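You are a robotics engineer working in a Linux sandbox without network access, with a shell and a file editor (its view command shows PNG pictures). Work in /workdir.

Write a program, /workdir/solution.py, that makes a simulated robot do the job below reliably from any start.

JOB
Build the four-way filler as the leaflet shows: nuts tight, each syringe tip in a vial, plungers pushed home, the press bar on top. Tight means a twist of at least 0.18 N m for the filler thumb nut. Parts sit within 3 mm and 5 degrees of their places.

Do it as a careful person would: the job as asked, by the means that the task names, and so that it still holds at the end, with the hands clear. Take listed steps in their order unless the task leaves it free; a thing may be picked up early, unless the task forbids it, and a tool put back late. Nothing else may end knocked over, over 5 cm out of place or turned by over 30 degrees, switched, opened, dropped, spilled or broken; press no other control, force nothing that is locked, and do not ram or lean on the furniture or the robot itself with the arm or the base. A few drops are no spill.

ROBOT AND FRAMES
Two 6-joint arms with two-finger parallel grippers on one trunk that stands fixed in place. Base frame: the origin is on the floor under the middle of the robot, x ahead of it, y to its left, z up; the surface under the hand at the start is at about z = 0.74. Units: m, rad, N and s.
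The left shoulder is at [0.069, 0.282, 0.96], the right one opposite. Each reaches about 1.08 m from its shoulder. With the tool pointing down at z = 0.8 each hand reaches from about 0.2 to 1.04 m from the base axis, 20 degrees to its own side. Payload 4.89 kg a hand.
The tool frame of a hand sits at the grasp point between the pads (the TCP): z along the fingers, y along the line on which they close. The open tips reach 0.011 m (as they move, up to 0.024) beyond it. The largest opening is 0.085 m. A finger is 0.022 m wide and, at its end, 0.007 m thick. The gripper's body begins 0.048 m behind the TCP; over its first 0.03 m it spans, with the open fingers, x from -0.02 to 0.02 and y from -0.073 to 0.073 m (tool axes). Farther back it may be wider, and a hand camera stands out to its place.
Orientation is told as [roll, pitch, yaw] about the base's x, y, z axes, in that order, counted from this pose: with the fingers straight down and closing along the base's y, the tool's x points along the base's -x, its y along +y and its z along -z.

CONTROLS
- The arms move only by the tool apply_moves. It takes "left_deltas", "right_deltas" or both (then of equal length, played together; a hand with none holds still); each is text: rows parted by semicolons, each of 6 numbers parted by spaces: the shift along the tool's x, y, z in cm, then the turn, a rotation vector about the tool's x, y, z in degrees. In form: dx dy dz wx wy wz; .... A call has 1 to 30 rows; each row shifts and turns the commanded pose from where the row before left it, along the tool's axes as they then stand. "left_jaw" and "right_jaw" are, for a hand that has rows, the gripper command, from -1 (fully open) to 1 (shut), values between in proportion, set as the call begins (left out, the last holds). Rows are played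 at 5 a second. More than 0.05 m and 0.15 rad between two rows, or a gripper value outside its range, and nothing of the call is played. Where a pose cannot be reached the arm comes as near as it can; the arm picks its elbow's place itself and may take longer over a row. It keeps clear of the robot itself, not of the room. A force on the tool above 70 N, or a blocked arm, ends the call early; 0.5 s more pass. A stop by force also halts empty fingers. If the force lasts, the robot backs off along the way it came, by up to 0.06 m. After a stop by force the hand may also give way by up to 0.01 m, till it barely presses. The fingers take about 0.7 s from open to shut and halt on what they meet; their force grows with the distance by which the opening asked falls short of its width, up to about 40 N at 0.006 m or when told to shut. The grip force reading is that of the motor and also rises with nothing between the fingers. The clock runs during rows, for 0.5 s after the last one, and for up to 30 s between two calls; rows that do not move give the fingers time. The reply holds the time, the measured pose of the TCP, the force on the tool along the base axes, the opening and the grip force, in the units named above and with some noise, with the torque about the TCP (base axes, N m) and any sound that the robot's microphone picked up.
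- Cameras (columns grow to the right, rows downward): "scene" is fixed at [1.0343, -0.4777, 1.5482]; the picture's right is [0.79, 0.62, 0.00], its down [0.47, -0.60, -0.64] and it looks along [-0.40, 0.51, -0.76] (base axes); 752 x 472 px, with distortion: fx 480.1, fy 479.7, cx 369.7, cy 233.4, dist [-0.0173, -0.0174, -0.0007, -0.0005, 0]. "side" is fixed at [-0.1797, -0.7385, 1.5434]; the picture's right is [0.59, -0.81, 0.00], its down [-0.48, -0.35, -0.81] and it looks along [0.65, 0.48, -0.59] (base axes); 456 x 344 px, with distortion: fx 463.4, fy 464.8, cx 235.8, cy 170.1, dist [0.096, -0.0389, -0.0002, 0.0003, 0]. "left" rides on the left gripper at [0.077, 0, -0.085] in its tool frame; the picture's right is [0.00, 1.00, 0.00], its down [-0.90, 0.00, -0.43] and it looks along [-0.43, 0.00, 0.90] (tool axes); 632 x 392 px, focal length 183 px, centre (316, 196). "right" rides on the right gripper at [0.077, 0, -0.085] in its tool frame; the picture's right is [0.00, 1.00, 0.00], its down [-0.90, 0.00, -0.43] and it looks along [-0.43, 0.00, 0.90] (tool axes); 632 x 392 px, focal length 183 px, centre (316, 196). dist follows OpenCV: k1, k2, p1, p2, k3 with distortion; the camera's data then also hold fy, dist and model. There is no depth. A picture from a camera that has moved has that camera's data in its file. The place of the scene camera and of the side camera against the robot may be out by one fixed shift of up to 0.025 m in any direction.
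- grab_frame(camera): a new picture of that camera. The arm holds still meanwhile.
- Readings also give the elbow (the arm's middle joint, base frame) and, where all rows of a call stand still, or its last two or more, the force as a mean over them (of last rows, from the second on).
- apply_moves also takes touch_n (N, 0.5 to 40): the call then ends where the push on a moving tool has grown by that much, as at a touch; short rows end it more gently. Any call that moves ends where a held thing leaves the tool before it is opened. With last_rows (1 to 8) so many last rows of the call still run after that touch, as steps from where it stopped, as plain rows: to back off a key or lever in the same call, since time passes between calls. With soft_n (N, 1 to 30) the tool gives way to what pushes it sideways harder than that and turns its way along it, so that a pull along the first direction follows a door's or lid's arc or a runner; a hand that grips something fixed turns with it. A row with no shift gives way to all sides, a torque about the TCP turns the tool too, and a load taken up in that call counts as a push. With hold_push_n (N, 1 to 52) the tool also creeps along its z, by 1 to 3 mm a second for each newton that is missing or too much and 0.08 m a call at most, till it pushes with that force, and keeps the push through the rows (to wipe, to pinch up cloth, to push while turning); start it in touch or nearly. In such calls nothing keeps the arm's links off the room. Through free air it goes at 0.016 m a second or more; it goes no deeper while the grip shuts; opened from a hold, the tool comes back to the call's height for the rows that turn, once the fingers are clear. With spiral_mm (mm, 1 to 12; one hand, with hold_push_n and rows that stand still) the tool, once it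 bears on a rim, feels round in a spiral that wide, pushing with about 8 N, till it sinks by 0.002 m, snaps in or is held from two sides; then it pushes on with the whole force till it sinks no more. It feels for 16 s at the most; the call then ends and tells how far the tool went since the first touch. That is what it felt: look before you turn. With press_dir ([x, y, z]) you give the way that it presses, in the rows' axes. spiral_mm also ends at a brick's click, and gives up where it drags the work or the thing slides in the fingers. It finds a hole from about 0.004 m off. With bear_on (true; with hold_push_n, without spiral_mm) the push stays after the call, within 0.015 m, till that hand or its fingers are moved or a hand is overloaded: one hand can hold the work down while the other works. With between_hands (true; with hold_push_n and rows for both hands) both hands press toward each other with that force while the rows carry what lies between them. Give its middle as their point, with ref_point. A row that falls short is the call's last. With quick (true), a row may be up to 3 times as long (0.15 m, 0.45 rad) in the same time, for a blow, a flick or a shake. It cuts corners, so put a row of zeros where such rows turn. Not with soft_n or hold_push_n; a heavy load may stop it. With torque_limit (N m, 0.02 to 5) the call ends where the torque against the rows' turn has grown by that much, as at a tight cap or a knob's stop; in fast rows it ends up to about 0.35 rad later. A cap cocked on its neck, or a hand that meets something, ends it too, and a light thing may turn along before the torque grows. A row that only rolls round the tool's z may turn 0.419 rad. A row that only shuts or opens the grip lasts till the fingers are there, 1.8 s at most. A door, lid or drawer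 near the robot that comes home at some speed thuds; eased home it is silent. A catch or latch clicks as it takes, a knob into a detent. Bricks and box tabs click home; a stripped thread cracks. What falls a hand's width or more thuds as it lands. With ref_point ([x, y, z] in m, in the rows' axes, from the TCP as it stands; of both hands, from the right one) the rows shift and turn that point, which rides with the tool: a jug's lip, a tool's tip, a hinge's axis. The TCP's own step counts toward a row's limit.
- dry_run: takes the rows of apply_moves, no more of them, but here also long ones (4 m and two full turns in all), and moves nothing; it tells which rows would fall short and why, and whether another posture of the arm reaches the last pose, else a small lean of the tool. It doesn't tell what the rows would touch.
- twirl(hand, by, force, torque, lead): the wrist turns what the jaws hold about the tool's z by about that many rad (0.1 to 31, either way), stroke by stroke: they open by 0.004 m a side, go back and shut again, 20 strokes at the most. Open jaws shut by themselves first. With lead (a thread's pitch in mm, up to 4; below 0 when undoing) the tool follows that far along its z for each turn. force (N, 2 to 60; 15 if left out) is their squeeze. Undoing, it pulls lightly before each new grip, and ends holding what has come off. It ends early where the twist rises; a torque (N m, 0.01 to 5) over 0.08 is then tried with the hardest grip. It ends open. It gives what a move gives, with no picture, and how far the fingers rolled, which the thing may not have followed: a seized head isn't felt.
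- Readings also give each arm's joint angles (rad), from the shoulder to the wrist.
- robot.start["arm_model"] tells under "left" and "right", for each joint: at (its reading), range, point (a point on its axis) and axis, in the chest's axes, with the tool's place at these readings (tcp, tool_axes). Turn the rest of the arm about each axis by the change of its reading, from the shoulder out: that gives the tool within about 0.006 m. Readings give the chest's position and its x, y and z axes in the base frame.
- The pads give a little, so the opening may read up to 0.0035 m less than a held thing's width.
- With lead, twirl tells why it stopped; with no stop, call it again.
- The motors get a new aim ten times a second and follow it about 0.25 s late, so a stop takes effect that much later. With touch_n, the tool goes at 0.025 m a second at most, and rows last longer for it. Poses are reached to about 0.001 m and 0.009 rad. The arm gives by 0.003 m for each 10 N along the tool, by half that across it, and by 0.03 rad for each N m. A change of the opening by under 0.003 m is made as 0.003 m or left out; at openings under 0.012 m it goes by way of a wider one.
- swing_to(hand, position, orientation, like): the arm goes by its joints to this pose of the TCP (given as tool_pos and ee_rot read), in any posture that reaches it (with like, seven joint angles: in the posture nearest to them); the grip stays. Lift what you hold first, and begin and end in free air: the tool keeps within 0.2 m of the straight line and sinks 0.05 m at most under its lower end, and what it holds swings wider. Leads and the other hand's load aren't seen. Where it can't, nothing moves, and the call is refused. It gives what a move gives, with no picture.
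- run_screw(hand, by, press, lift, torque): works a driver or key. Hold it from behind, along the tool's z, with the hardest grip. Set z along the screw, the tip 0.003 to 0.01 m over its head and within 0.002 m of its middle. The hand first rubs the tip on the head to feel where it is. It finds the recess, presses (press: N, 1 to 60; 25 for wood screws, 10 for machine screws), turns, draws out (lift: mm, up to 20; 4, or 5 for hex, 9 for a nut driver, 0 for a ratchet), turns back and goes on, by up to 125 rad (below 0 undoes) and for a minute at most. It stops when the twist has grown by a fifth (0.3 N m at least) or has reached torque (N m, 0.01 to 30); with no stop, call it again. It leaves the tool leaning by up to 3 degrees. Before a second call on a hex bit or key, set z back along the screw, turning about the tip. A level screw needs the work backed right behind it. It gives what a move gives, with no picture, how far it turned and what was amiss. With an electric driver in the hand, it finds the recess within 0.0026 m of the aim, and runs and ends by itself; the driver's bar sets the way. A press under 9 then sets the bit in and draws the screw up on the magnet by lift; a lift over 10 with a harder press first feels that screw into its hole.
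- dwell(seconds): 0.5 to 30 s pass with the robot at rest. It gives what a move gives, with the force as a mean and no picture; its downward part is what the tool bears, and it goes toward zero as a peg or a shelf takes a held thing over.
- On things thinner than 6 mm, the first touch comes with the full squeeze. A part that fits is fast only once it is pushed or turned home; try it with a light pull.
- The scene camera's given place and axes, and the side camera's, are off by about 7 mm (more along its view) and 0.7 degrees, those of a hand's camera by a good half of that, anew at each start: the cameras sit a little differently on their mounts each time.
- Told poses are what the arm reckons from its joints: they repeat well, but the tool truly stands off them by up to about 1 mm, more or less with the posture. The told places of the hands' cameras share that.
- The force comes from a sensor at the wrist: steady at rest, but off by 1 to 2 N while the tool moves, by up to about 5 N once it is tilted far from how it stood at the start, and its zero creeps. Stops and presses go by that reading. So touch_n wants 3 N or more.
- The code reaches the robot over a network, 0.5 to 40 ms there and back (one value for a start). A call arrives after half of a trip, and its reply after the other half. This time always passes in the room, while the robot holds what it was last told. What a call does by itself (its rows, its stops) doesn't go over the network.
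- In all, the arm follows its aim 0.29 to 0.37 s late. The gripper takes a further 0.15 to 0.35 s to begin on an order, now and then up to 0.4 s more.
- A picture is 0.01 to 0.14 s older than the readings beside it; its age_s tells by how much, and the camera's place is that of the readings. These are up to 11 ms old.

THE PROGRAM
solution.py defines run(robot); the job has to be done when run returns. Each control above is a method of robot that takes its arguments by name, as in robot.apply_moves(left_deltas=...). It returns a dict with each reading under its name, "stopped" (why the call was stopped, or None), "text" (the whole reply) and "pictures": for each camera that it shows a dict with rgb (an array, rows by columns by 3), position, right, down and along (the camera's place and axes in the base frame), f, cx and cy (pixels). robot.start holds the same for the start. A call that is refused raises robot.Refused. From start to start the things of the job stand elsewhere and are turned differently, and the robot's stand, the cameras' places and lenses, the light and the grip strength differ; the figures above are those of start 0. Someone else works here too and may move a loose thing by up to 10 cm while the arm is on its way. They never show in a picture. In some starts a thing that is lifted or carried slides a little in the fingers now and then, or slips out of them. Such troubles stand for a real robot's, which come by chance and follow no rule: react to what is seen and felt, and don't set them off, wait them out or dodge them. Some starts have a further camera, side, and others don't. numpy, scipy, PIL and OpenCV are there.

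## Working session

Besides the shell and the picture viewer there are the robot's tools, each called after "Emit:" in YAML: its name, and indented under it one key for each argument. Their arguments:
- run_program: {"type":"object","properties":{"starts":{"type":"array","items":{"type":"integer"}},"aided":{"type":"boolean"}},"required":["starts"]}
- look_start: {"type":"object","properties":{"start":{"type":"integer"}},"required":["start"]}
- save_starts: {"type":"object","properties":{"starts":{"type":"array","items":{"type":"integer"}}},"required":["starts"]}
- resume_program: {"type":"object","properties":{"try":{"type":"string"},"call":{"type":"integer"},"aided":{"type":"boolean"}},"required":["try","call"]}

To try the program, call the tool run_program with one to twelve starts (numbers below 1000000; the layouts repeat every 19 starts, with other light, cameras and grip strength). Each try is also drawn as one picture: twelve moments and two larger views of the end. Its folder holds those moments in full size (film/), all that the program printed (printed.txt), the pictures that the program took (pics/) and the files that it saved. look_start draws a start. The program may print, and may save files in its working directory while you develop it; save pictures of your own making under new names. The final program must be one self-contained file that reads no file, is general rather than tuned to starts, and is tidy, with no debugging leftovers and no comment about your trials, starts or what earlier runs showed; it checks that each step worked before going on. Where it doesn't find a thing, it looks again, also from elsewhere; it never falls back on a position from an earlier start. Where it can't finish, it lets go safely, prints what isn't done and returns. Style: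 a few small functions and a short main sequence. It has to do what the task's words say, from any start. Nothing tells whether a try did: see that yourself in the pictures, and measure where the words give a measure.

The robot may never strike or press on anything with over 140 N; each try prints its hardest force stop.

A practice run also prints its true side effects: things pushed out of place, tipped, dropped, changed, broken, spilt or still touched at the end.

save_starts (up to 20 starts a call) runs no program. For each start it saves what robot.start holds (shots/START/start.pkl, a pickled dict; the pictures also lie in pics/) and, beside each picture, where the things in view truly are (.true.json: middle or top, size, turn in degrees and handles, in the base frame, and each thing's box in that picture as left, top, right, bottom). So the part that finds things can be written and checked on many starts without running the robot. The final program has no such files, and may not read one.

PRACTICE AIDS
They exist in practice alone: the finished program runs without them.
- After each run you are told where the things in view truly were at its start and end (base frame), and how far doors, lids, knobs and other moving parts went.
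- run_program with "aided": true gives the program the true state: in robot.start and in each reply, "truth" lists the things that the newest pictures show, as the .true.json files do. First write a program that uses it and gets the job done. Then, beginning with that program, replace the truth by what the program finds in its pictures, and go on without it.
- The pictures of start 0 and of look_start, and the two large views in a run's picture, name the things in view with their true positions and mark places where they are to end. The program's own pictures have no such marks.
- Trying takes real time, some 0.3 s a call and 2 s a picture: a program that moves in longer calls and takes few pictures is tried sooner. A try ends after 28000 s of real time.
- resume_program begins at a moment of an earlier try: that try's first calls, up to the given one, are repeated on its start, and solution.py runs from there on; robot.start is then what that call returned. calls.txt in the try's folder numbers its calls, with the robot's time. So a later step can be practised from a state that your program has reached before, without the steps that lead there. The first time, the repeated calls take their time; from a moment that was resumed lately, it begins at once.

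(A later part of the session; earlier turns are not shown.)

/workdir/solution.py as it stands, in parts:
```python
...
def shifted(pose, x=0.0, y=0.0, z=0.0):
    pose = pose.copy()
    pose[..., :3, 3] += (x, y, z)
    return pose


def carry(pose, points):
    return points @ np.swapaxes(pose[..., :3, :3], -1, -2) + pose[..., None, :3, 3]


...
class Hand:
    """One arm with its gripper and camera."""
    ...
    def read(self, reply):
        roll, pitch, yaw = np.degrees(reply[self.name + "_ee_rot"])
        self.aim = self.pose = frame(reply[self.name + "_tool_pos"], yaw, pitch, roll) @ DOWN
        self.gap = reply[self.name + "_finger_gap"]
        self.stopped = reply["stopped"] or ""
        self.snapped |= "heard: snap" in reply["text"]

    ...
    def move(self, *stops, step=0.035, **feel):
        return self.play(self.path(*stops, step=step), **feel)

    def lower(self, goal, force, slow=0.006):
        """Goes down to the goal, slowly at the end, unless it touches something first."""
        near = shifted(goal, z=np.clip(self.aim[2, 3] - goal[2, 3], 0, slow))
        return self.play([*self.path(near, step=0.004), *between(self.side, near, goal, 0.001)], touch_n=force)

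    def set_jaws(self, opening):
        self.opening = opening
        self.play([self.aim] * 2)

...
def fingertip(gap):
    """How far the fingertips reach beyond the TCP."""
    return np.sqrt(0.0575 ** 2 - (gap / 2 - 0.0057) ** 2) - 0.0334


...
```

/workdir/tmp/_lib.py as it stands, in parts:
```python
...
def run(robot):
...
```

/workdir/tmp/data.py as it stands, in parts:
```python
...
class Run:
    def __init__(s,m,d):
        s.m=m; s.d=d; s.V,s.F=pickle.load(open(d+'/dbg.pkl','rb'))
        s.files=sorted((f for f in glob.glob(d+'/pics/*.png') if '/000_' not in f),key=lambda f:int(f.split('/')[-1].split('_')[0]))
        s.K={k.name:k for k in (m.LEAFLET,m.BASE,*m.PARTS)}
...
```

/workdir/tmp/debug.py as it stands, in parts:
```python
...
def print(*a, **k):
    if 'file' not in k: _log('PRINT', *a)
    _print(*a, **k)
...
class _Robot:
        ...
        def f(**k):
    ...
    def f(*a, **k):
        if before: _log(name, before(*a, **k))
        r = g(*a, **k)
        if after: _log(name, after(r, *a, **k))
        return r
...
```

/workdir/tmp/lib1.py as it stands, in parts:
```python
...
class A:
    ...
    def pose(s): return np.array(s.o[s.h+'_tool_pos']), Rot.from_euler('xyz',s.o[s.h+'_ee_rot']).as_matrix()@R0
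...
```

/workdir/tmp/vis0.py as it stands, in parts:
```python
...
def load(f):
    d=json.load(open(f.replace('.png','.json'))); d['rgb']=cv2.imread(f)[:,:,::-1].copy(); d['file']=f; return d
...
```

```bash
cd /workdir; sed -n '63,200p' runs/025_start1/log.txt | grep -v "found \(plate\|bar\|upright\|plunger\|nut\)\|find_leaflet" | cut -c1-170 | head -90
```

```text
 208   471   fit survey vial v47 sup 0.76 pl 0.79 moved[-0.1 -0.1 -0. ] err[-0.1 -0.4 -0.2] tilt 0.1/0
 208   471   found vial 1.58[916.9,312.6,767.,]L0 0.66[927.5,295.7,750.5]L97 err[-0.1 -0.4 -0. ] tilt 0.0/0
 208   471 plan left w18 tilt 0/0 seated True short 0 from[916.9 312.6 740. ] lean 0 to[831.8 -32.1 746. ]
 212   503   fit pick vial v61 sup 0.85 pl 0.67 moved[-0.   0.1 -0. ] err[-0.1 -0.4 -0. ] tilt 0.0/0
 215   509 pick gap 18.3 off[0.8 0.  0.4]
 217   515   fit see_load vial v62 sup 0.82 pl 0.66 moved[ 0.  -0.2 -0. ] err[-0.1 -0.2  0.4] tilt 2.0/0
 217   515   fit track_base base v62 sup 1.00 pl 0.68 moved[-0.1 -0.2 -0. ] err[-0.1 -0.3 -0. ] tilt 0.0/0 yaw -0.4
 235   544   peck 9 4.7! 4.8! 4.6! 0.4
 235   544   in at [ 0.  -1.4] tool axes [ 1.4 -0.1]
 236   544 release 15.8! F[-0.9, 0.5, 1.6] M[0.03, -0.01, 0.01]
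 242   553 press 4.4!
 242   553 mount ======== upright -105
 242   553 plan right w12 tilt 0/0 seated True short 0 from[ 881.  -337.6  746. ] lean 0 to[ 862.2 -194.5  746. ]
 246   570   fit pick upright v63 sup 1.00 pl 0.80 moved[-0.7 -0.2 -0. ] err[0.3 0.2 0.5] tilt 0.0/0 yaw 0.1
 249   576 pick gap 12.1 off[-0.8  0.   0. ]
 251   580   fit see_load upright v64 sup 0.77 pl 0.65 moved[-0.3 -0.4 -0. ] err[-0.4 -0.3  0.3] tilt 0.5/0 yaw -0.1
 251   580   fit track_base base v64 sup 0.95 pl 0.66 moved[-0.3 -0.   0. ] err[-0.4 -0.3 -0. ] tilt 0.0/0 yaw -0.1
 253   584   peck 1 -0.4
 253   584   in at [0. 0.] tool axes [0. 0.]
 254   587 release 4.0! F[-0.1, -0.7, 1.2] M[0.11, 0.0, -0.01]
 260   595 press 3.7!
 260   595 mount ======== upright 105
 260   595 plan right w12 tilt 0/0 seated True short 0 from[ 880.9 -401.1  746. ] lean 0 to[822.8  11.8 746. ]
 262   599   fit pick upright v65 sup 0.99 pl 0.70 moved[-1.  -0.6 -0. ] err[-0.1  0.3  0.5] tilt 0.0/0 yaw 0.1
 265   606 pick gap 12.1 off[0.2 0.  0.4]
 267   612   fit see_load upright v66 sup 0.76 pl 0.70 moved[ 0.2 -0.   0. ] err[-0.3 -0.1 -0.2] tilt 0.2/0 yaw -0.2
 267   612   fit track_base base v66 sup 0.90 pl 0.74 moved[1.4 1.6 0. ] err[ 1.   1.2 -0. ] tilt 0.0/0 yaw -0.3
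 289   647   peck 11 4.7! 3.7! 4.3! 0.1
 289   647   in at [-0.9 -0.5] tool axes [ 1.  -0.3]
 290   650 release 4.2! F[0.4, -2.3, 1.5] M[0.08, -0.08, 0.0]
 296   658 press 3.7!
 296   658 mount ======== plate 0
 303   678   fit examine plate v69 sup 0.99 pl 0.81 moved[-0.8  0.6  0.3] err[-0.   0.3  0.2] tilt 0.2/0 yaw 0.3
 303   678   fit examine plate v69 sup 0.99 pl 0.81 moved[ 0.  -0.1 -0. ] err[-0.   0.2  0.2] tilt 0.0/0 yaw 0.3
 303   678 plan right w44 tilt 0/0 seated True short 0 from[ 768.  -409.8  756.2] lean 0 to[844.  -89.8 881. ]
 305   683   fit pick plate v70 sup 1.00 pl 0.87 moved[ 0.2  0.3 -0. ] err[0.1 0.5 0.2] tilt 0.0/0 yaw 0.2
 308   688 pick gap 44.1 off[ 0.1  0.  -0.1]
 311   697   fit see_load plate v71 sup 0.98 pl 0.77 moved[ 0.   0.3 -0.1] err[ 0.3  0.5 -0.5] tilt 0.2/0 yaw 0.7
 317   707   peck 3 4.8! 4.5! -0.5
 317   707   in at [-0.4 -0.7] tool axes [-0.6 -0.5]
 318   710 release 4.0! F[-0.4, -0.8, 1.7] M[0.17, 0.0, -0.01]
 324   719 press 4.0!
 324   719 mount ======== nut -105
 331   737   fit examine nut v74 sup 0.92 pl 0.58 moved[ 0.1 -0.4 -0.2] err[-0.3 -0.   0.5] tilt 1.1/0
 331   737   fit examine nut v74 sup 0.92 pl 0.58 moved[ 0.1  0.1 -0.1] err[-0.2 -0.   0.4] tilt 0.0/0
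 331   737 plan right w26 tilt 0/0 seated True short 0 from[715.8  18.  740.4] lean 0 to[ 863.5 -193.   895. ]
 334   749   fit pick nut v75 sup 1.00 pl 0.69 moved[ 0.3 -0.2  0. ] err[ 0.1 -0.2  0.4] tilt 0.0/0
 337   758 pick gap 25.4 off[-0.5  0.   1. ]
 339   762   fit see_load nut v76 sup 0.63 pl 0.50 moved[0.  0.4 0. ] err[ 0.3 -0.3  0.8] tilt 1.0/0
 339   762   fit track_base plate v76 sup 0.99 pl 0.85 moved[-1.4 -0.8 -0. ] err[-0.4 -0.5 -0. ] tilt 0.0/0 yaw -0.3
 341   766   peck 1 0.2
 341   766   in at [0. 0.] tool axes [0. 0.]
 342   768 release 4.3! F[-0.9, -1.4, 1.4] M[0.1, -0.18, -0.01]
 346   836   * twirl  fingers rolled: 16.581
 347   898   * twirl  fingers rolled: 15.708
 348   934   * twirl the twist at the wrist rose to the torque asked for fingers rolled: 5.358
 353   941 press 4.0!
 353   941 mount ======== nut 105
 360   960   fit examine nut v79 sup 0.88 pl 0.60 moved[-0.1  0.1  0.7] err[-0.3 -0.1  1.3] tilt 8.0/0
 360   960   fit examine nut v79 sup 0.88 pl 0.57 moved[ 0.5  1.1 -0.9] err[-0.2  0.   0.5] tilt 0.0/0
 360   960 plan left w26 tilt 0/0 seated True short 0 from[656.8  18.1 740.4] lean 0 to[823.1  12.6 895. ]
 364   978   fit pick nut v80 sup 1.00 pl 0.69 moved[0.8 0.1 0. ] err[0.6 0.2 0.4] tilt 0.0/0
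 367   983 pick gap 25.4 off[ 0.8  0.  -0.5]
 369   988   fit see_load nut v81 sup 0.85 pl 0.29 moved[ 0.   0.4 -0.3] err[ 0.4 -0.2  0.1] tilt 0.4/0
 369   988   fit track_base plate v81 sup 1.00 pl 0.83 moved[ 0.4 -0.2  0. ] err[ 0.   0.3 -0. ] tilt 0.0/0 yaw -0.1
 371   992   peck 1 0.5
 371   992   in at [0. 0.] tool axes [0. 0.]
 372   995 release 4.3! F[0.1, -0.5, 1.1] M[0.05, -0.07, 0.02]
 376  1062   * twirl  fingers rolled: 17.104
 377  1124   * twirl  fingers rolled: 15.708
 378  1160   * twirl the twist at the wrist rose to the torque asked for fingers rolled: 4.904
 383  1167 press 4.2!
 383  1167 mount ======== barrel -60
 383  1167 plan right w21 tilt 30/30 seated True short 12 from[880.5 118.2 746. ] lean 0 to[ 854.4 -149.6  805. ]
 387  1184   fit pick barrel v82 sup 0.44 pl 0.44 moved[-2.  -0.4  0. ] err[-1.5 -0.1 -0. ] tilt 0.0/0 yaw 0.6
 390  1189 pick gap 20.7 off[-0.8  0.  -1. ]
 392  1193   fit see_load barrel v83 sup 0.32 pl 0.17 moved[ 0.2 -0.4  0.1] err[-0.8 -0.7  0.6] tilt 0.5/0 yaw 0.8
 392  1193   fit track_base plate v83 sup 0.90 pl 0.76 moved[-0.9 -0.6  0. ] err[ 0.2 -0.3 -0. ] tilt 0.0/0 yaw 0.5
 394  1198   peck 1 -1.2
 394  1198   in at [0. 0.] tool axes [-0. -0.]
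 395  1202 release 0.7 F[-0.1, -1.0, 3.6] M[0.09, 0.06, 0.03]
 401  1211 PRINT the barrel is not in its seat
 448  1301   fit survey barrel v103 sup 0.23 pl 0.21 moved[ 0.5 -0.2  0. ] err[-0.3 -0.3 -0. ] tilt 0.0/0 yaw 0.2
 454  1335   fit examine barrel v106 sup 0.36 pl 0.39 moved[ 4.   0.5 -9.7] err[ 111.7 -154.7  -46.7] tilt 102.5/0 yaw 86.7
 454  1335   fit examine barrel v106 sup 0.28 pl 0.41 moved[-2.3  1.8  5.7] err[ 108.3 -151.8  -31.7] tilt 90.0/0 yaw 81.6
 454  1335 PRINT no grip reaches the barrel
 501  1430   fit survey barrel v114 sup 0.49 pl 0.55 moved[ 0.7 -1.7  2.1] err[ 108.2 -154.4  -29.7] tilt 79.5/0 yaw 84.8
 501  1430   fit survey barrel v114 sup 0.45 pl 0.50 moved[ 3.7 -2.5 -4.5] err[ 112.  -156.2  -42. ] tilt 90.0/0 yaw 89.9
 507  1465   fit examine barrel v130 sup 0.47 pl 0.47 moved[ 0.3 -0.7  0.3] err[ 108.5 -155.2  -29.4] tilt 78.8/0 yaw 83.9
 507  1465   fit examine barrel v130 sup 0.31 pl 0.42 moved[ 1.3  0.8 -1.4] err[ 110.1 -153.6  -39.2] tilt 90.0/0 yaw 85.6
```

```bash
cd /workdir && cat > tmp/hist.py <<'E'
# hist.py rundir name : how things of that name moved (truth) from view to view
import sys,pickle,numpy as np
V,F=pickle.load(open(sys.argv[1]+'/dbg.pkl','rb')); prev=[]
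for i,v in enumerate(V):
    T=[t for t in v['truth'] or [] if t['name'].split()[-1]==sys.argv[2]]
    new=[t for t in T if not any(np.linalg.norm(np.subtract(t['centre'],p['centre']))<.0012 and abs((t['yaw']-p['yaw']+180)%360-180)<3 for p in prev)]
    if new and i: print('v',i,'call',v['call'],*[f"{np.round(np.array(t['centre'])*1000,1)} y{t['yaw']} t{t['tilt']};" for t in new])
    prev+=new
E
python3 tmp/hist.py runs/025_start1 vial; python3 tmp/hist.py runs/025_start1 base;  python3 tmp/hist.py runs/025_start1 barrel
```

```text
v 32 call 90 [ 856. -149.  820.] y-76.0 t0;
v 33 call 105 [ 854. -149.  779.] y-76.0 t0;
v 34 call 110 [ 846. -109.  821.] y-72.0 t0;
v 35 call 132 [ 847. -110.  779.] y-72.0 t0;
v 36 call 137 [839. -71. 831.] y-124.0 t0;
v 37 call 148 [840. -83. 788.] y-134.0 t24;
v 38 call 154 [832. -32. 821.] y-62.0 t0;
v 39 call 160 [916. 313. 818.] y115.0 t0;
v 62 call 217 [833. -32. 820.] y-180.0 t0;
v 63 call 246 [832. -32. 779.] y-171.0 t0;
v 72 call 326 [840. -83. 788.] y-137.0 t24;
v 132 call 510 [ 854. -149.  779.] y-73.0 t0;
v 29 call 77 [843. -91. 751.] y101.0 t0;
v 83 call 392 [ 855. -149.  943.] y-80.0 t0;
v 84 call 404 [ 855. -150.  848.] y-80.0 t0;
v 129 call 503 [ 854. -151.  848.] y-80.0 t1;
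v 132 call 510 [ 853. -150.  848.] y-97.0 t1;
```

```bash
cd /workdir && ls runs/025_start1/pics | sed -n '75,90p' | tr '\n' ' '; ls runs/025_start1/film; cat tmp/m.py | head -30; python3 - <<'E'
import cv2,numpy as np
fs=['137_left','154_left']
ims=[cv2.resize(cv2.imread(f'/workdir/runs/025_start1/pics/{f}.png')[130:350,190:450],None,fx=2.5,fy=2.5,interpolation=cv2.INTER_CUBIC) for f in fs]
cv2.imwrite('/workdir/tmp/o.png',np.hstack(ims))
E
```

```text
130_right.json 130_right.png 136_right.json 136_right.png 160_left.json 160_left.png 166_left.json 166_left.png 178_left.json 178_left.png 185_left.json 185_left.png 191_left.json 191_left.png 197_left.json 197_left.png 00_0s.png
01_53s.png
02_117s.png
03_211s.png
04_337s.png
05_495s.png
06_756s.png
07_1062s.png
08_1327s.png
09_1639s.png
10_1932s.png
11_2276s.png
import sys,cv2,numpy as np
# montage: m.py out cols scale [crop x0,y0,x1,y1 or -] files...
out,cols,sc,crop=sys.argv[1],int(sys.argv[2]),float(sys.argv[3]),sys.argv[4]
ims=[]
for f in sys.argv[5:]:
    im=cv2.imread(f)
    if crop!='-':
        c=[int(v) for v in crop.split(',')]; im=im[c[1]:c[3],c[0]:c[2]]
    im=cv2.resize(im,None,fx=sc,fy=sc,interpolation=cv2.INTER_CUBIC if sc>=1 else cv2.INTER_AREA)
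    cv2.putText(im,'/'.join(f.split('/')[-3:]).replace('pics/','').replace('.png',''),(3,12),0,0.45,(0,255,255),1)
    ims.append(im)
h=max(i.shape[0] for i in ims);w=max(i.shape[1] for i in ims)
ims=[np.pad(i,((0,h-i.shape[0]),(0,w-i.shape[1]),(0,0))) for i in ims]
while len(ims)%cols: ims.append(ims[0]*0)
cv2.imwrite(out,np.vstack([np.hstack(ims[i:i+cols]) for i in range(0,len(ims),cols)]))[ WARN:0@0.009] global loadsave.cpp:275 findDecoder imread_('/workdir/runs/025_start1/pics/137_left.png'): can't open/read file: check file path/integrity
Traceback (most recent call last):
  File "<stdin>", line 3, in <module>
TypeError: 'NoneType' object is not subscriptable
```

View /workdir/tmp/o.png

```text
The path /workdir/tmp/o.png does not exist. Please provide a valid path.
```

```bash
cd /workdir && cat > tmp/v.py <<'E'
# v.py rundir cols scale crop|- viewnumbers... -> tmp/o.png
import sys,glob,subprocess
files=sorted((f for f in glob.glob(sys.argv[1]+'/pics/*.png') if '/000_' not in f),key=lambda f:int(f.split('/')[-1].split('_')[0]))
subprocess.run(['python3','/workdir/tmp/m.py','/workdir/tmp/o.png',*sys.argv[2:5],*[files[int(i)] for i in sys.argv[5:]]])
E
python3 tmp/v.py runs/025_start1 2 2.2 170,110,470,350 36 38; ls runs/025_start1/pics/*.png | wc -l
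```

```text
278
```

View /workdir/tmp/o.png

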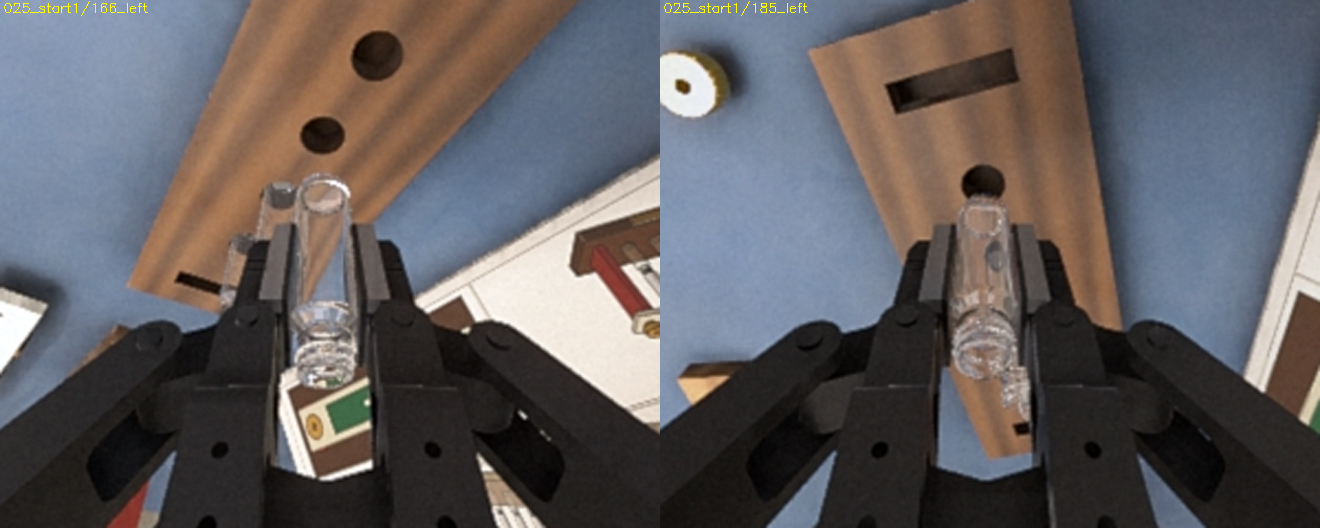

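```bash
cd /workdir && sed -n '135,150p' runs/025_start1/calls.txt; ls runs/025_start1/pics/*.png | sed 's/.*\///' | sort -n | sed -n '20,45p' | tr '\n' ' '; python3 tmp/m.py tmp/o.png 1 1 - runs/025_start1/film/04_337s.png; python3 -c "
import cv2; print(cv2.imread('runs/025_start1/film/04_337s.png').shape)"
```

```text
135 322.0 s apply_moves
136 325.4 s apply_moves
137 325.4 s grab_frame
138 326.5 s apply_moves
139 330.5 s apply_moves
140 333.1 s apply_moves
141 334.7 s apply_moves
142 335.7 s apply_moves
143 337.5 s apply_moves
144 338.3 s apply_moves
145 341.3 s apply_moves
146 342.1 s apply_moves
147 348.4 s apply_moves
148 348.4 s grab_frame
149 349.2 s apply_moves
150 353.2 s apply_moves
044_right.png 047_right.png 049_right.png 056_left.png 058_left.png 061_left.png 063_left.png 066_left.png 073_right.png 076_right.png 078_right.png 080_right.png 083_right.png 087_left.png 097_left.png 101_left.png 107_right.png 113_right.png 130_right.png 136_right.png 160_left.png 166_left.png 178_left.png 185_left.png 191_left.png 197_left.png (400, 640, 3)
```

View /workdir/tmp/o.png

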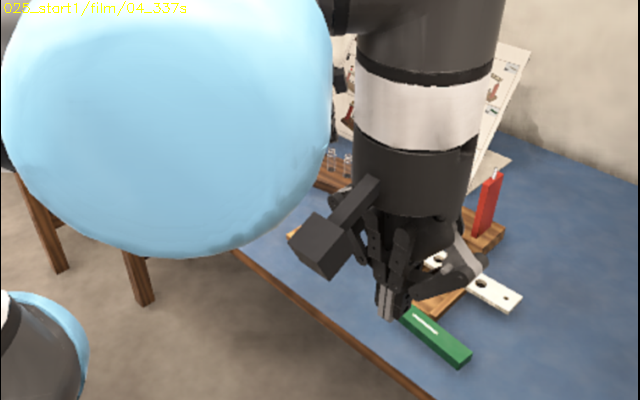

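```bash
cd /workdir && cat > tmp/mk.sh <<'E'
#!/bin/bash
# mk.sh snippet.py : solution.py = library + snippet (snippet defines run)
cd /workdir; python3 - "$1" <<'P'
import glob,sys
s='\n\n'.join(open(f).read() for f in sorted(glob.glob('src/*.py')))+'''
np.set_printoptions(suppress=True, linewidth=200, precision=1)
def tr(robot, hand, name, near=None, r=0.06):
    o = robot.grab_frame(camera=hand.name)
    return [(np.round(np.array(t['centre'])*1000).tolist(), t['yaw'], t['tilt']) for t in o['truth'] if t['name'].split()[-1]==name and (near is None or norm(np.array(t['centre'][:2])-near[:2])<r)]
'''+open(sys.argv[1]).read()
compile(s,'solution.py','exec'); open('solution.py','w').write(s)
P
E
chmod +x tmp/mk.sh; cat > tmp/s1.py <<'E'
def run(robot):
    robot.start.setdefault('stopped',None)
    h=Hand(robot,'left'); p=np.array([.8387,-.0715,0])
    h.opening=h.gap
    print('released gap',h.gap,h.pose[:3,3]*1000,h.pose[:3,:3].round(2).tolist(),tr(robot,h,'vial',p,.03))
    top=np.array([.8387,-.0715,.812])
    tip = np.array([np.clip(-0.07 * h.aim[2, 0], -0.011, 0.011), 0, fingertip(0)])
    tool = shifted(h.aim, *(top - carry(h.aim, tip[None])[0]))
    h.move(shifted(h.aim, z=tool[2, 3] + 0.016 - h.aim[2, 3])); print('up',tr(robot,h,'vial',p,.03))
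    h.set_jaws(0); print('shut',h.gap,tr(robot,h,'vial',p,.03))
    h.move(shifted(tool, z=0.016)); print('over',tr(robot,h,'vial',p,.03))
    h.lower(shifted(tool, z=-0.004), 4, slow=0.009); print('low',(h.pose-tool)[2,3]*1000,tr(robot,h,'vial',p,.03))
    h.move(shifted(h.pose, z=0.02)); print('up',tr(robot,h,'vial',p,.03))
E
tmp/mk.sh tmp/s1.py
```

```text
(no output)
```

Emit:
resume_program:
  try: "025_start1"
  call: 141
  aided: true

```text
start 1: the program ran to its end; ended at 342 s after 11 calls; force stops 0; side effects: sy vial2 is still touched; picture: runs/026_start1/film.png
truly, at the start (base frame, m): filler base middle [0.859, -0.097, 0.751], turned 92.0 degrees; filler upright middle [0.88, -0.338, 0.824], turned -90.0 degrees; filler upright middle [0.88, -0.402, 0.824], turned -90.0 degrees; syringe plate middle [0.768, -0.41, 0.76], turned -90.0 degrees; glass vial middle [0.917, 0.313, 0.773], turned 113.0 degrees; syringe barrel middle [0.88, 0.262, 0.789], turned -90.0 degrees; glass vial middle [0.949, 0.127, 0.773], turned -73.0 degrees; syringe barrel middle [0.88, 0.214, 0.789], turned -90.0 degrees; glass vial middle [0.649, -0.062, 0.773], turned 86.0 degrees; syringe barrel middle [0.88, 0.166, 0.789], turned -90.0 degrees; glass vial middle [0.879, 0.065, 0.773], turned -67.0 degrees; syringe barrel middle [0.88, 0.118, 0.789], turned -90.0 degrees; press bar middle [0.641, -0.453, 0.749], turned 84.0 degrees; filler thumb nut middle [0.716, 0.018, 0.748], turned -23.0 degrees; filler thumb nut middle [0.657, 0.018, 0.748], turned 52.0 degrees; filler plunger middle [0.78, 0.262, 0.791], turned -90.0 degrees
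truly, at the end (base frame, m): filler base middle [0.843, -0.091, 0.751], turned 101.0 degrees; filler upright middle [0.88, -0.338, 0.824], turned -90.0 degrees; filler upright middle [0.88, -0.402, 0.824], turned -90.0 degrees; syringe plate middle [0.768, -0.41, 0.76], turned -90.0 degrees; glass vial middle [0.917, 0.313, 0.773], turned 113.0 degrees; syringe barrel middle [0.88, 0.262, 0.789], turned -90.0 degrees; glass vial middle [0.838, -0.071, 0.799], turned -124.0 degrees; syringe barrel middle [0.88, 0.214, 0.789], turned -90.0 degrees; glass vial middle [0.847, -0.11, 0.779], turned -72.0 degrees; syringe barrel middle [0.88, 0.166, 0.789], turned -90.0 degrees; glass vial middle [0.854, -0.149, 0.779], turned -76.0 degrees; syringe barrel middle [0.88, 0.118, 0.789], turned -90.0 degrees; press bar middle [0.641, -0.453, 0.749], turned 84.0 degrees; filler thumb nut middle [0.716, 0.018, 0.748], turned -23.0 degrees; filler thumb nut middle [0.657, 0.018, 0.748], turned 52.0 degrees; filler plunger middle [0.78, 0.262, 0.791], turned -90.0 degrees
released gap 0.0476 [838.3 -70.2 791.9] [[-0.63, 0.76, 0.17], [0.73, 0.65, -0.2], [-0.26, -0.0, -0.97]] [([839.0, -71.0, 779.0], -124.0, 0)]
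up [([839.0, -71.0, 779.0], -124.0, 0)]
shut 0.0 [([839.0, -71.0, 779.0], -124.0, 0)]
over [([839.0, -71.0, 779.0], -124.0, 0)]
low -0.6441382715808297 [([839.0, -71.0, 779.0], -124.0, 0)]
up [([838.0, -71.0, 799.0], -124.0, 0)]
```

```bash
cd /workdir; python3 tmp/hist.py runs/025_start2 barrel; grep -n "mount =.*barrel -60" runs/025_start2/log.txt; sed -n '/mount ======== barrel -60/,$p' runs/025_start2/log.txt | grep -v "track_base\|pick gap\|fit pick" | cut -c1-150
```

```text
v 56 call 269 [ 726. -119.  945.] y-97.0 t0;
v 57 call 280 [ 727. -119.  848.] y-95.0 t0;
v 58 call 285 [730. -79. 944.] y-111.0 t0;
v 59 call 296 [730. -79. 848.] y-101.0 t0;
v 60 call 301 [735. -39. 944.] y-96.0 t0;
v 61 call 312 [732. -39. 848.] y-97.0 t1; [729. -78. 848.] y-99.0 t1; [ 724. -119.  848.] y-120.0 t1;
v 62 call 317 [738.   1. 944.] y-97.0 t1;
v 63 call 330 [738.   1. 848.] y-35.0 t0;
v 65 call 349 [734. -39. 848.] y-97.0 t0; [731. -78. 848.] y-99.0 t0; [ 727. -119.  848.] y-120.0 t0;
v 71 call 431 [740.   1. 848.] y-36.0 t0;
116: 261   913 mount ======== barrel -60
 261   913 mount ======== barrel -60
 261   913 plan left w29 tilt 0/0 seated True short 7 from[824.9 143.6 746. ] lean 0 to[ 726.3 -118.2  805. ]
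 269   931   fit see_load barrel v56 sup 0.19 pl -0.00 moved[-0.  -1.1  0.3] err[-0.2 -0.2 -0.1] tilt 2.0/0 yaw 0.9
 271   935   peck 1 0.0
 271   935   in at [0. 0.] tool axes [-0.  0.]
 272   940 release 0.1 F[0.5, 0.5, 1.6] M[-0.05, 0.06, 0.0]
 278   949 press 4.4!
 278   949 mount ======== barrel -20
 278   949 plan left w21 tilt 0/0 seated True short 8 from[825.9 191.5 746. ] lean 0 to[731.  -78.8 805. ]
 285   965   fit see_load barrel v58 sup 0.49 pl 0.40 moved[-0.4  0.1  0.2] err[-0.2  0.3 -0.3] tilt 0.4/0 yaw 15.2
 287   969   peck 1 -0.2
 287   969   in at [0. 0.] tool axes [0. 0.]
 288   974 release 0.9 F[-0.9, 0.6, 4.1] M[-0.03, -0.13, 0.0]
 294   983 press 4.1!
 294   983 mount ======== barrel 20
 294   983 plan left w21 tilt 0/0 seated True short 8 from[827.3 239.6 746. ] lean 0 to[734.4 -39.1 805. ]
 301   998   fit see_load barrel v60 sup 0.51 pl 0.34 moved[-0.2 -0.1  0.1] err[-0.8  0.4  0.4] tilt 1.0/0 yaw 0.5
 303  1002   peck 1 1.0
 303  1002   in at [0. 0.] tool axes [ 0. -0.]
 304  1007 release -0.0 F[0.0, 1.1, 1.4] M[-0.13, 0.0, -0.03]
 310  1015 press 4.9!
 310  1015 mount ======== barrel 60
 310  1015 plan left w29 tilt 0/0 seated True short 7 from[828.6 287.8 746. ] lean 0 to[738.6   0.7 805. ]
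 317  1031   fit see_load barrel v62 sup 0.58 pl 0.19 moved[-0.2 -0.3  0.5] err[ 0.  -0.6  0.6] tilt 0.8/1 yaw 1.4
 319  1035   peck 1 -0.1
 319  1035   in at [0. 0.] tool axes [-0. -0.]
 320  1040 release -0.5 F[0.5, 1.2, 1.1] M[-0.16, 0.06, 0.0]
 326  1049 press 4.5!
 326  1049 mount ======== plunger -60
 326  1049 plan right w18 tilt 0/0 seated True short 4 from[642.2 137.5 746. ] lean 0 to[ 724.6 -118.2  815.5]
 335  1076   fit see_load plunger v64 sup 0.74 pl 0.66 moved[-0.7 -0.4 -1. ] err[  84.9 -397.3  155.3] tilt 0.3/0
 337  1080   peck 1 -0.2
 337  1080   in at [0. 0.] tool axes [-0.  0.]
 338  1086 release 0.2 F[0.5, 0.1, 1.2] M[-0.01, 0.04, 0.0]
 344  1096   * apply_moves  heard: snap
 345  1096 press 4.8!
 345  1096 mount ======== plunger -20
 345  1096 plan left w18 tilt 0/0 seated True short 4 from[640.8 185.5 746. ] lean 0 to[729.9 -78.4 815.5]
 354  1122   fit see_load plunger v66 sup 0.79 pl 0.52 moved[ 0.4  0.3 -0.1] err[  89.3 -357.   155.7] tilt 0.5/0
 358  1130   peck 2 3.1! 0.3
 358  1130   in at [-0.6  1. ] tool axes [ 0.5 -1.1]
 359  1135 release 0.2 F[0.1, 1.5, 1.6] M[-0.21, 0.02, -0.01]
 365  1145   * apply_moves  heard: snap
 366  1146 press 5.6!
 366  1146 mount ======== plunger 20
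 366  1146 plan left w18 tilt 0/0 seated True short 4 from[639.4 233.6 746. ] lean 0 to[734.5 -38.9 815.5]
 374  1166   fit see_load plunger v68 sup 0.74 pl 0.54 moved[-1.3 -0.9 -0.2] err[  93.  -318.9  156.7] tilt 1.1/0
 396  1204   peck 11 3.9! 2.2! 3.6! -0.3
 396  1204   in at [-1.8 -1. ] tool axes [-1.9 -0.9]
 397  1210 release -0.0 F[-0.2, 1.1, 1.0] M[-0.12, -0.07, 0.01]
 403  1219   * apply_moves  heard: snap
 404  1220 press 5.9!
 404  1220 mount ======== plunger 60
 404  1220 plan left w18 tilt 0/0 seated True short 4 from[637.9 281.5 746. ] lean 0 to[738.3   1.2 815.5]
 413  1246   fit see_load plunger v70 sup 0.74 pl 0.56 moved[-0.5 -0.9  0.1] err[-0.4 -0.4 -0.4] tilt 0.5/0
 419  1256   peck 3 3.3! 2.9! 0.6
 419  1256   in at [-0.6 -1. ] tool axes [-1.2  0.1]
 420  1262 release 0.7 F[-0.3, 0.6, 1.7] M[-0.07, -0.04, -0.01]
 426  1272   * apply_moves  heard: snap
 427  1273 press 5.7!
 427  1273 mount ======== bar 0
 436  1301   fit examine bar v73 sup 0.40 pl 0.37 moved[ 1.8  0.2 -3.9] err[ 3.7 -2.  -1.1] tilt 1.8/90 yaw 0.6
 436  1301   fit examine bar v73 sup 0.40 pl 0.37 moved[-0.2 -0.1  0. ] err[ 3.8 -2.  -1.1] tilt 0.0/90 yaw 0.6
 436  1301   found bar 1.51[,527.5,-422.2,756.,]L90 err[-0.5 -0.2  1. ] tilt 90.0/90 yaw 0.6
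 436  1301 plan left w18 tilt 45/45 seated False short 0 from[ 536.4 -420.9  756. ] lean 90 to[567. -38. 818.]
 445  1336   fit see_load bar v75 sup 0.75 pl 0.60 moved[ 0.3 -0.7 -0.2] err[ 0.5 -0.4 -0.3] tilt 90.4/91 yaw 21.0
 446  1340 release 0.2 4.7! F[-3.3, 2.3, 2.8] M[-0.03, -0.39, 0.33]
 455  1364   fit examine bar v76 sup 0.94 pl 0.74 moved[-1.4  0.1 -0.8] err[ 0.2  0.2 -0.1] tilt 90.0/90 yaw 87.2
 455  1364   fit examine bar v76 sup 0.93 pl 0.73 moved[-0.   0.1  0. ] err[ 0.1  0.3 -0.1] tilt 90.0/90 yaw 65.3
 455  1364   found bar 1.66[575.1,-37.7,817.9]L90 0.63[1244.3,-471.4,758.8]L90 err[ 0.1  0.3 -0.1] tilt 90.0/90 yaw 65.3
 455  1364 plan left w30 tilt 45/45 seated True short 0 from[566.1 -37.7 817.9] lean 90 to[732.9 -58.3 900. ]
 462  1391   fit see_load bar v80 sup 0.76 pl 0.86 moved[-0.2 -0.8  0.1] err[-0.3 -1.   0.4] tilt 0.1/0 yaw 0.4
 472  1408   peck 5 4.7! 4.4! 4.5! -0.5
 472  1408   in at [ 0.3 -0.6] tool axes [-0.4  0.4]
 473  1409 release 4.0! F[-2.7, 3.0, 2.2] M[-0.25, -0.32, 0.32]
 479  1418 press 4.4!
 481  1426 END 1391s real
```

```bash
cd /workdir && cat > tmp/lg.sh <<'E'
#!/bin/bash
# lg.sh run before after [pattern]: log lines around PRINTs
grep -v "found \|find_leaflet" runs/$1/log.txt | grep -B$2 -A$3 -m${5:-3} "${4:-PRINT}" | cut -c1-170
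E
chmod +x tmp/lg.sh; tmp/lg.sh 025_start5 7 3 PRINT 3; grep "found nut" runs/025_start5/log.txt | cut -c1-170 | head -5; echo; tmp/lg.sh 025_start18 5 3; echo; tmp/lg.sh 025_start9 5 0 PRINT 2
```

```text
 156   351 mount ======== upright -105
 156   351 plan right w12 tilt 0/0 seated True short 0 from[ 932.8 -321.3  746. ] lean 0 to[ 882.5 -119.3  746. ]
 160   365   fit pick upright v39 sup 1.00 pl 0.89 moved[-0.2 -0.1 -0. ] err[-0.4  0.6  0.5] tilt 0.0/0 yaw -0.5
 163   372 pick gap 12.0 off[0.4 0.  1.3]
 165   378   fit see_load upright v40 sup 0.00 pl 0.00 moved[0. 0. 0.] err[14.4 36.4 33.5] tilt 0.2/30 yaw 89.9
 165   378   fit track_base base v40 sup 0.81 pl 0.61 moved[ 0.1 -0.2 -0. ] err[ 0.2 -0.5  0. ] tilt 0.0/0 yaw 0.3
 275   496   peck 55 29.1! 29.3! 28.4! 29.3!
 275   496 PRINT the upright did not go into its seat
 277   502   fit see_load upright v41 sup 0.00 pl 0.07 moved[-0.1 -0.  -0.1] err[ 27.1 -47.6  20. ] tilt 0.6/50 yaw 44.8
 279   504   peck 0
 325   596   fit survey upright v58 sup 0.04 pl 0.00 moved[-9.8  6.  -0. ] err[ 57.5 -61.2  -5.5] tilt 0.3/0 yaw 48.4
--
 448   849 mount ======== nut -105
 455   869   fit examine nut v74 sup 0.79 pl 0.68 moved[-0.1  0.7 -0.1] err[-0.1  0.3  1.5] tilt 8.8/0
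 455   869   fit examine nut v74 sup 0.79 pl 0.62 moved[ 0.6  1.4 -0.4] err[-0.1  0.7  1.1] tilt 0.0/0
 455   869 plan right w26 tilt 0/0 seated True short 0 from[ 815.9 -214.3  741.1] lean 0 to[ 881.4 -117.   895. ]
 457   874   fit pick nut v75 sup 0.87 pl 0.56 moved[0.2 0.2 0. ] err[0.1 0.9 1.1] tilt 0.0/0
 460   880 pick gap 25.6 off[ 0.   0.  -0.2]
 461   883   * apply_moves stopped in row 14 (right hand): the held thing left the tool; the commanded pose is now the measured one
 461   883 PRINT the nut slipped out of the fingers
 508   976   fit survey nut v95 sup 0.01 pl 0.00 moved[ 3.3 -1.5  2.4] 
 508   976   fit survey nut v95 sup 0.01 pl 0.00 moved[-0.7  1.   1.9] 
 515  1010   fit examine nut v98 sup 0.89 pl 0.66 moved[ 0.4  0.4 -0.9] 
--
 515  1010 plan right w26 tilt 60/30 seated False short 0 from[ 798.5 -171.6  757.1] lean 180 to[ 834. -630.  753.]
 518  1026   fit pick nut v100 sup 0.95 pl 0.67 moved[0.7 0.7 0. ] 
 521  1032 pick gap 25.6 off[0.1 0.  0.5]
 525  1046   fit see_load nut v101 sup 0.77 pl 0.60 moved[-0.1  0.6  1.1] err[-0.1  1.2  0.4] tilt 89.6/90
 526  1051 release -0.2 0.0 3.2! F[0.3, -1.6, 4.1] M[0.03, 0.14, 0.06]
 534  1073   fit examine nut v104 sup 0.90 pl 0.77 moved[-0.1 -0.   1. ] err[-0.1  1.3  0.8] tilt 7.0/0
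 534  1073   fit examine nut v104 sup 0.92 pl 0.75 moved[ 1.1 -0.4 -0.5] err[0.1 1.2 0.4] tilt 0.0/0
 534  1073 PRINT no grip reaches the nut
 580  1168   fit survey nut v118 sup 0.93 pl 0.75 moved[0.1 0.1 0.6] err[-0.3  1.1  1. ] tilt 7.2/0
 580  1168   fit survey nut v118 sup 0.90 pl 0.76 moved[ 1.1  0.4 -0.5] err[-0.2  1.1  0.5] tilt 0.0/0
 586  1199   fit examine nut v126 sup 0.90 pl 0.75 moved[ 0.1 -0.   0. ] err[-0.1  1.   0.6] tilt 2.1/0
  39    70   found nut 1.67[,830.5,-212.8,753.5]L0 1.44[1024.5,-392.6,753.3]L0 
 325   596   found nut 1.72[1024.4,-392.6,752.3]L0 1.46[,816.4,-214.9,753.6]L0 
 455   869   found nut 1.41[,815.9,-214.3,753.1]L0 err[-0.1  0.7  1.1] tilt 0.0/0
 508   976   found nut 1.64[,798.1,-172.,,746.,]L180 1.44[1024.5,-392.8,751.9]L0 
 515  1010   found nut 1.56[,798.5,-171.6,745.1]L180 

 449  1398 plan right w30 tilt 4/0 seated True short 0 from[ 543.4 -419.1  756.8] lean 4 to[701.9 -71.7 900. ]
 451  1407   fit pick bar v84 sup 0.89 pl 1.10 moved[ 0.4 -0.2 -0. ] err[ 0.3 -1.   0.8] tilt 3.5/0 yaw -0.4
 454  1413 pick gap 30.0 off[0.2 0.  0.3]
 456  1419   fit see_load bar v85 sup 0.98 pl 0.94 moved[0.2 0.  0.5] err[ 0.  -0.2  0.6] tilt 1.3/1 yaw -0.1
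 456  1419   fit track_base plate v85 sup 0.00 pl 0.79 moved[0. 0. 0.] err[-0.1  0.3 -0. ] tilt 0.0/0 yaw -0.1
 456  1419 PRINT the base is not where it was
 458  1425   fit see_load bar v86 sup 0.96 pl 1.09 moved[-0.1  0.2  0.7] err[ 0.2 -0.   0.8] tilt 4.0/3 yaw -0.2
 459  1429 release 0.0 4.1! F[0.2, -0.2, 0.1] M[0.04, 0.06, 0.04]
 505  1514   fit survey bar v104 sup 0.79 pl 0.96 moved[-0.5  0.  -1.4] err[-0.4 -0.6 -0.4] tilt 0.4/0 yaw 0.0

 277   747 mount ======== nut 105
 287   777   fit examine nut v52 sup 0.24 pl 0.56 moved[ 0.  -2.1 -3. ] err[ 0.   1.7 -1.5] tilt 3.9/20
 287   777   fit examine nut v52 sup 0.22 pl 0.55 moved[-0.5  0.7 -0.3] err[-0.2  1.9 -1.8] tilt 0.0/20
 287   777 plan left w26 tilt 0/0 seated True short 0 from[ 535.8 -338.1  745.2] lean 0 to[648.7  72.6 895. ]
 291   795   fit pick nut v53 sup 0.30 pl 0.76 moved[-1.2 -1.1  0. ] err[-1.4  0.8 -1.8] tilt 0.0/20
 293   798 PRINT the fingers met something over the nut
--
 342   898   fit survey nut v66 sup 0.26 pl 0.73 moved[-1.8  2.4 -0.8] err[ 0.5  1.8 -0.1] tilt 0.0/20
 349   933   fit examine nut v77 sup 0.23 pl 0.57 moved[-0.1  0.1 -0.4] err[ 0.2  1.7 -1.7] tilt 6.5/20
 349   933   fit examine nut v77 sup 0.19 pl 0.55 moved[-0.9  1.1 -0.5] err[-0.2  2.  -2.1] tilt 0.0/20
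 349   933 plan left w26 tilt 0/0 seated True short 0 from[ 536.2 -338.1  745.7] lean 0 to[648.7  72.6 895. ]
 353   952   fit pick nut v78 sup 0.18 pl 0.80 moved[ 1.4 -1.3  0. ] err[ 1.6  0.6 -1.3] tilt 0.0/20
 355   956 PRINT the fingers met something over the nut
```

```bash
cd /workdir && python3 tmp/v.py runs/025_start9 4 2.2 236,130,396,290 50 51 52 53 && cp tmp/o.png tmp/o1.png && python3 tmp/v.py runs/025_start2 4 2.2 236,170,396,330 55 56 57 58 && cp tmp/o.png tmp/o2.png && python3 tmp/v.py runs/025_start5 4 0.88 116,0,516,392 39 40 41 43 && python3 -c "
import cv2,numpy as np
a=[cv2.imread(f'/workdir/tmp/{n}.png') for n in ('o1','o2','o')]; w=min(i.shape[1] for i in a)
cv2.imwrite('/workdir/tmp/o.png',np.vstack([i[:,:w] for i in a]))"; grep "pick gap" runs/025_start2/log.txt | sed -n '10,13p'
```

```text
 267   926 pick gap 28.8 off[-0.5  0.   0.4]
 283   960 pick gap 20.8 off[-0.   0.  -0.7]
 299   993 pick gap 20.8 off[-0.1  0.   0. ]
 315  1026 pick gap 28.8 off[0.3 0.  1.8]
```

View /workdir/tmp/o.png

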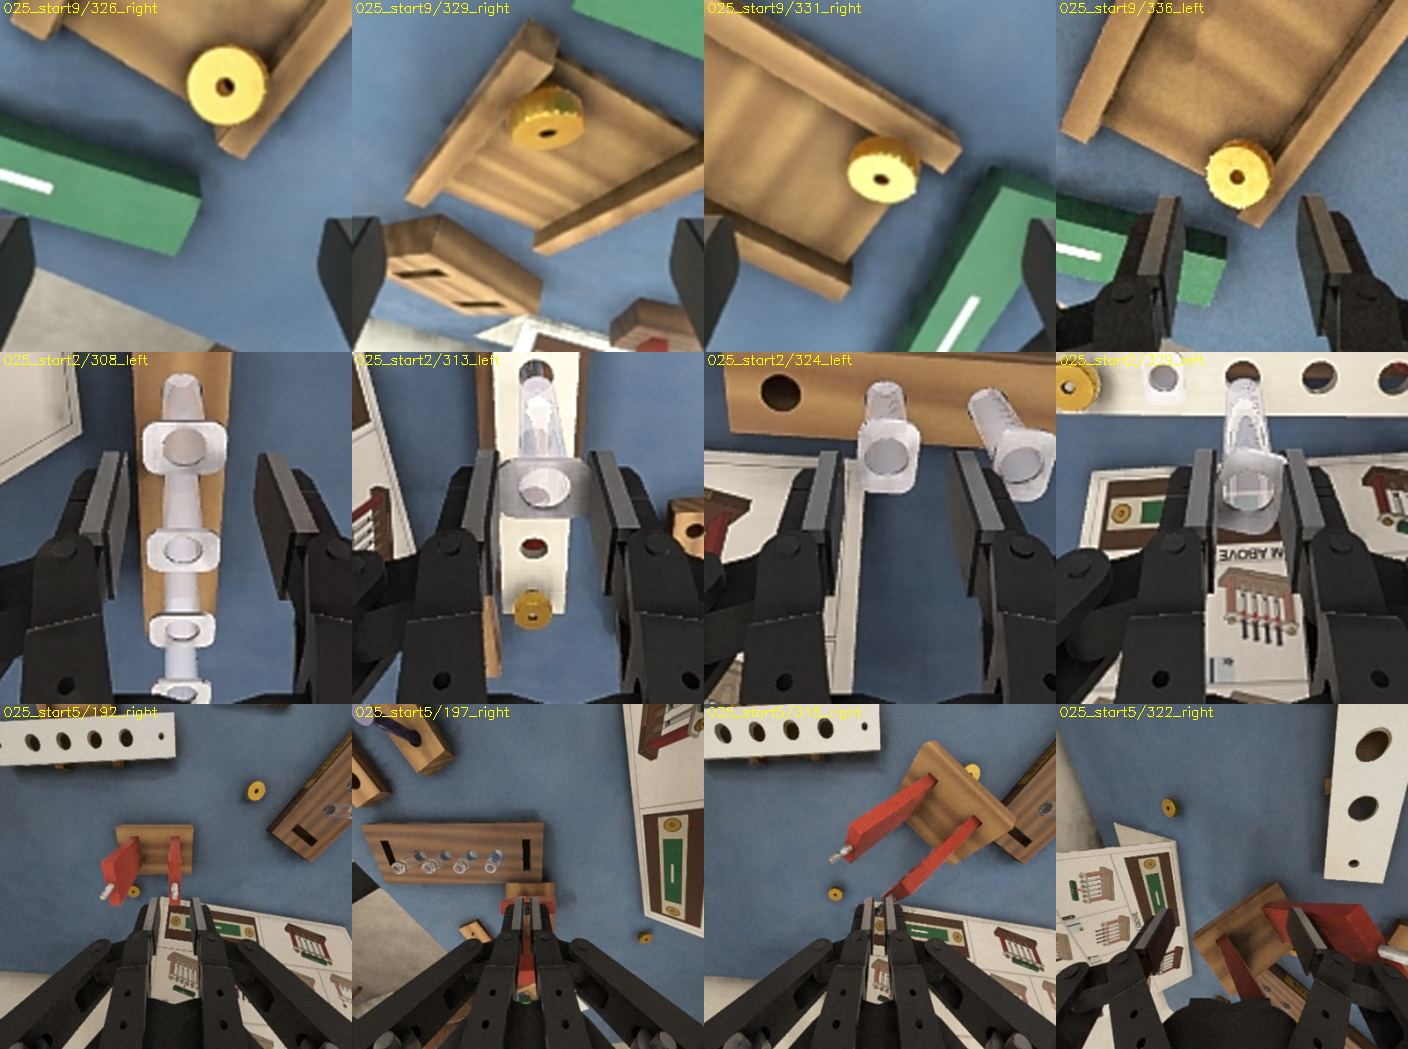

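```bash
cd /workdir && cat > tmp/s1.py <<'E'
def run(robot):
    robot.start.setdefault('stopped',None)
    h=Hand(robot,'right'); h.opening=0
    print('gap',h.gap,h.pose[:3,3]*1000,tr(robot,h,'upright'))
    for i in range(4):
        h.move(shifted(h.aim, z=0.018)); o=robot.dwell(seconds=.5); print('up',h.gap,h.pose[:3,3]*1000,o['right_ft_force'],o['right_moment'],tr(robot,h,'upright'))
E
tmp/mk.sh tmp/s1.py
```

```text
(no output)
```

Emit:
resume_program:
  try: "025_start5"
  call: 163
  aided: true

```text
start 5: the program ran to its end; ended at 380 s after 13 calls; force stops 0; side effects: sy side1 is still touched; picture: runs/027_start5/film.png
truly, at the start (base frame, m): filler base middle [0.819, -0.082, 0.751], turned -24.0 degrees; filler upright middle [0.933, -0.322, 0.824], turned -83.0 degrees; filler upright middle [0.94, -0.386, 0.824], turned -83.0 degrees; syringe plate middle [0.802, -0.46, 0.76], turned -81.0 degrees; glass vial middle [0.673, 0.098, 0.773], turned 117.0 degrees; syringe barrel middle [0.911, 0.256, 0.789], turned -74.0 degrees; glass vial middle [0.823, 0.263, 0.773], turned 110.0 degrees; syringe barrel middle [0.925, 0.21, 0.789], turned -74.0 degrees; glass vial middle [0.664, 0.043, 0.773], turned 130.0 degrees; syringe barrel middle [0.938, 0.164, 0.789], turned -74.0 degrees; glass vial middle [1.04, 0.121, 0.773], turned -140.0 degrees; syringe barrel middle [0.951, 0.118, 0.789], turned -74.0 degrees; press bar middle [0.677, -0.551, 0.752], turned -106.0 degrees; filler thumb nut middle [0.83, -0.214, 0.748], turned 168.0 degrees; filler thumb nut middle [1.024, -0.394, 0.748], turned -164.0 degrees; filler plunger middle [0.823, 0.205, 0.791], turned -86.0 degrees
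truly, at the end (base frame, m): filler base middle [0.788, -0.073, 0.751], turned -26.0 degrees; filler upright middle [0.933, -0.322, 0.878], turned -83.0 degrees; filler upright middle [0.94, -0.386, 0.824], turned -83.0 degrees; syringe plate middle [0.802, -0.46, 0.76], turned -81.0 degrees; glass vial middle [0.806, -0.081, 0.779], turned 76.0 degrees; syringe barrel middle [0.911, 0.256, 0.789], turned -74.0 degrees; glass vial middle [0.734, -0.047, 0.779], turned 155.0 degrees; syringe barrel middle [0.925, 0.21, 0.789], turned -74.0 degrees; glass vial middle [0.842, -0.098, 0.779], turned 76.0 degrees; syringe barrel middle [0.938, 0.164, 0.789], turned -74.0 degrees; glass vial middle [0.77, -0.064, 0.779], turned -158.0 degrees; syringe barrel middle [0.951, 0.118, 0.789], turned -74.0 degrees; press bar middle [0.677, -0.551, 0.752], turned -106.0 degrees; filler thumb nut middle [0.83, -0.214, 0.748], turned 168.0 degrees; filler thumb nut middle [1.024, -0.394, 0.748], turned -164.0 degrees; filler plunger middle [0.823, 0.205, 0.791], turned -86.0 degrees
gap 0.012 [ 932.8 -320.9  875.5] [([933.0, -322.0, 825.0], -83.0, 0), ([940.0, -386.0, 824.0], -83.0, 0)]
up 0.012 [ 933.  -321.1  893.4] [-0.5, -0.5, 0.4] [0.05, -0.08, 0.04] [([933.0, -322.0, 824.0], -83.0, 0), ([940.0, -386.0, 824.0], -83.0, 0)]
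up 0.012 [ 933.3 -321.2  910.9] [-0.3, -0.5, 0.0] [0.1, -0.04, 0.01] [([933.0, -322.0, 842.0], -83.0, 0), ([940.0, -386.0, 824.0], -83.0, 0)]
up 0.012 [ 933.3 -321.4  928.4] [-0.2, -0.6, -1.1] [0.09, -0.04, 0.02] [([933.0, -322.0, 860.0], -83.0, 0), ([940.0, -386.0, 824.0], -83.0, 0)]
up 0.012 [ 932.6 -320.8  947.1] [0.0, -1.2, -0.8] [0.16, 0.0, 0.01] [([933.0, -322.0, 878.0], -83.0, 0), ([940.0, -386.0, 824.0], -83.0, 0)]
```

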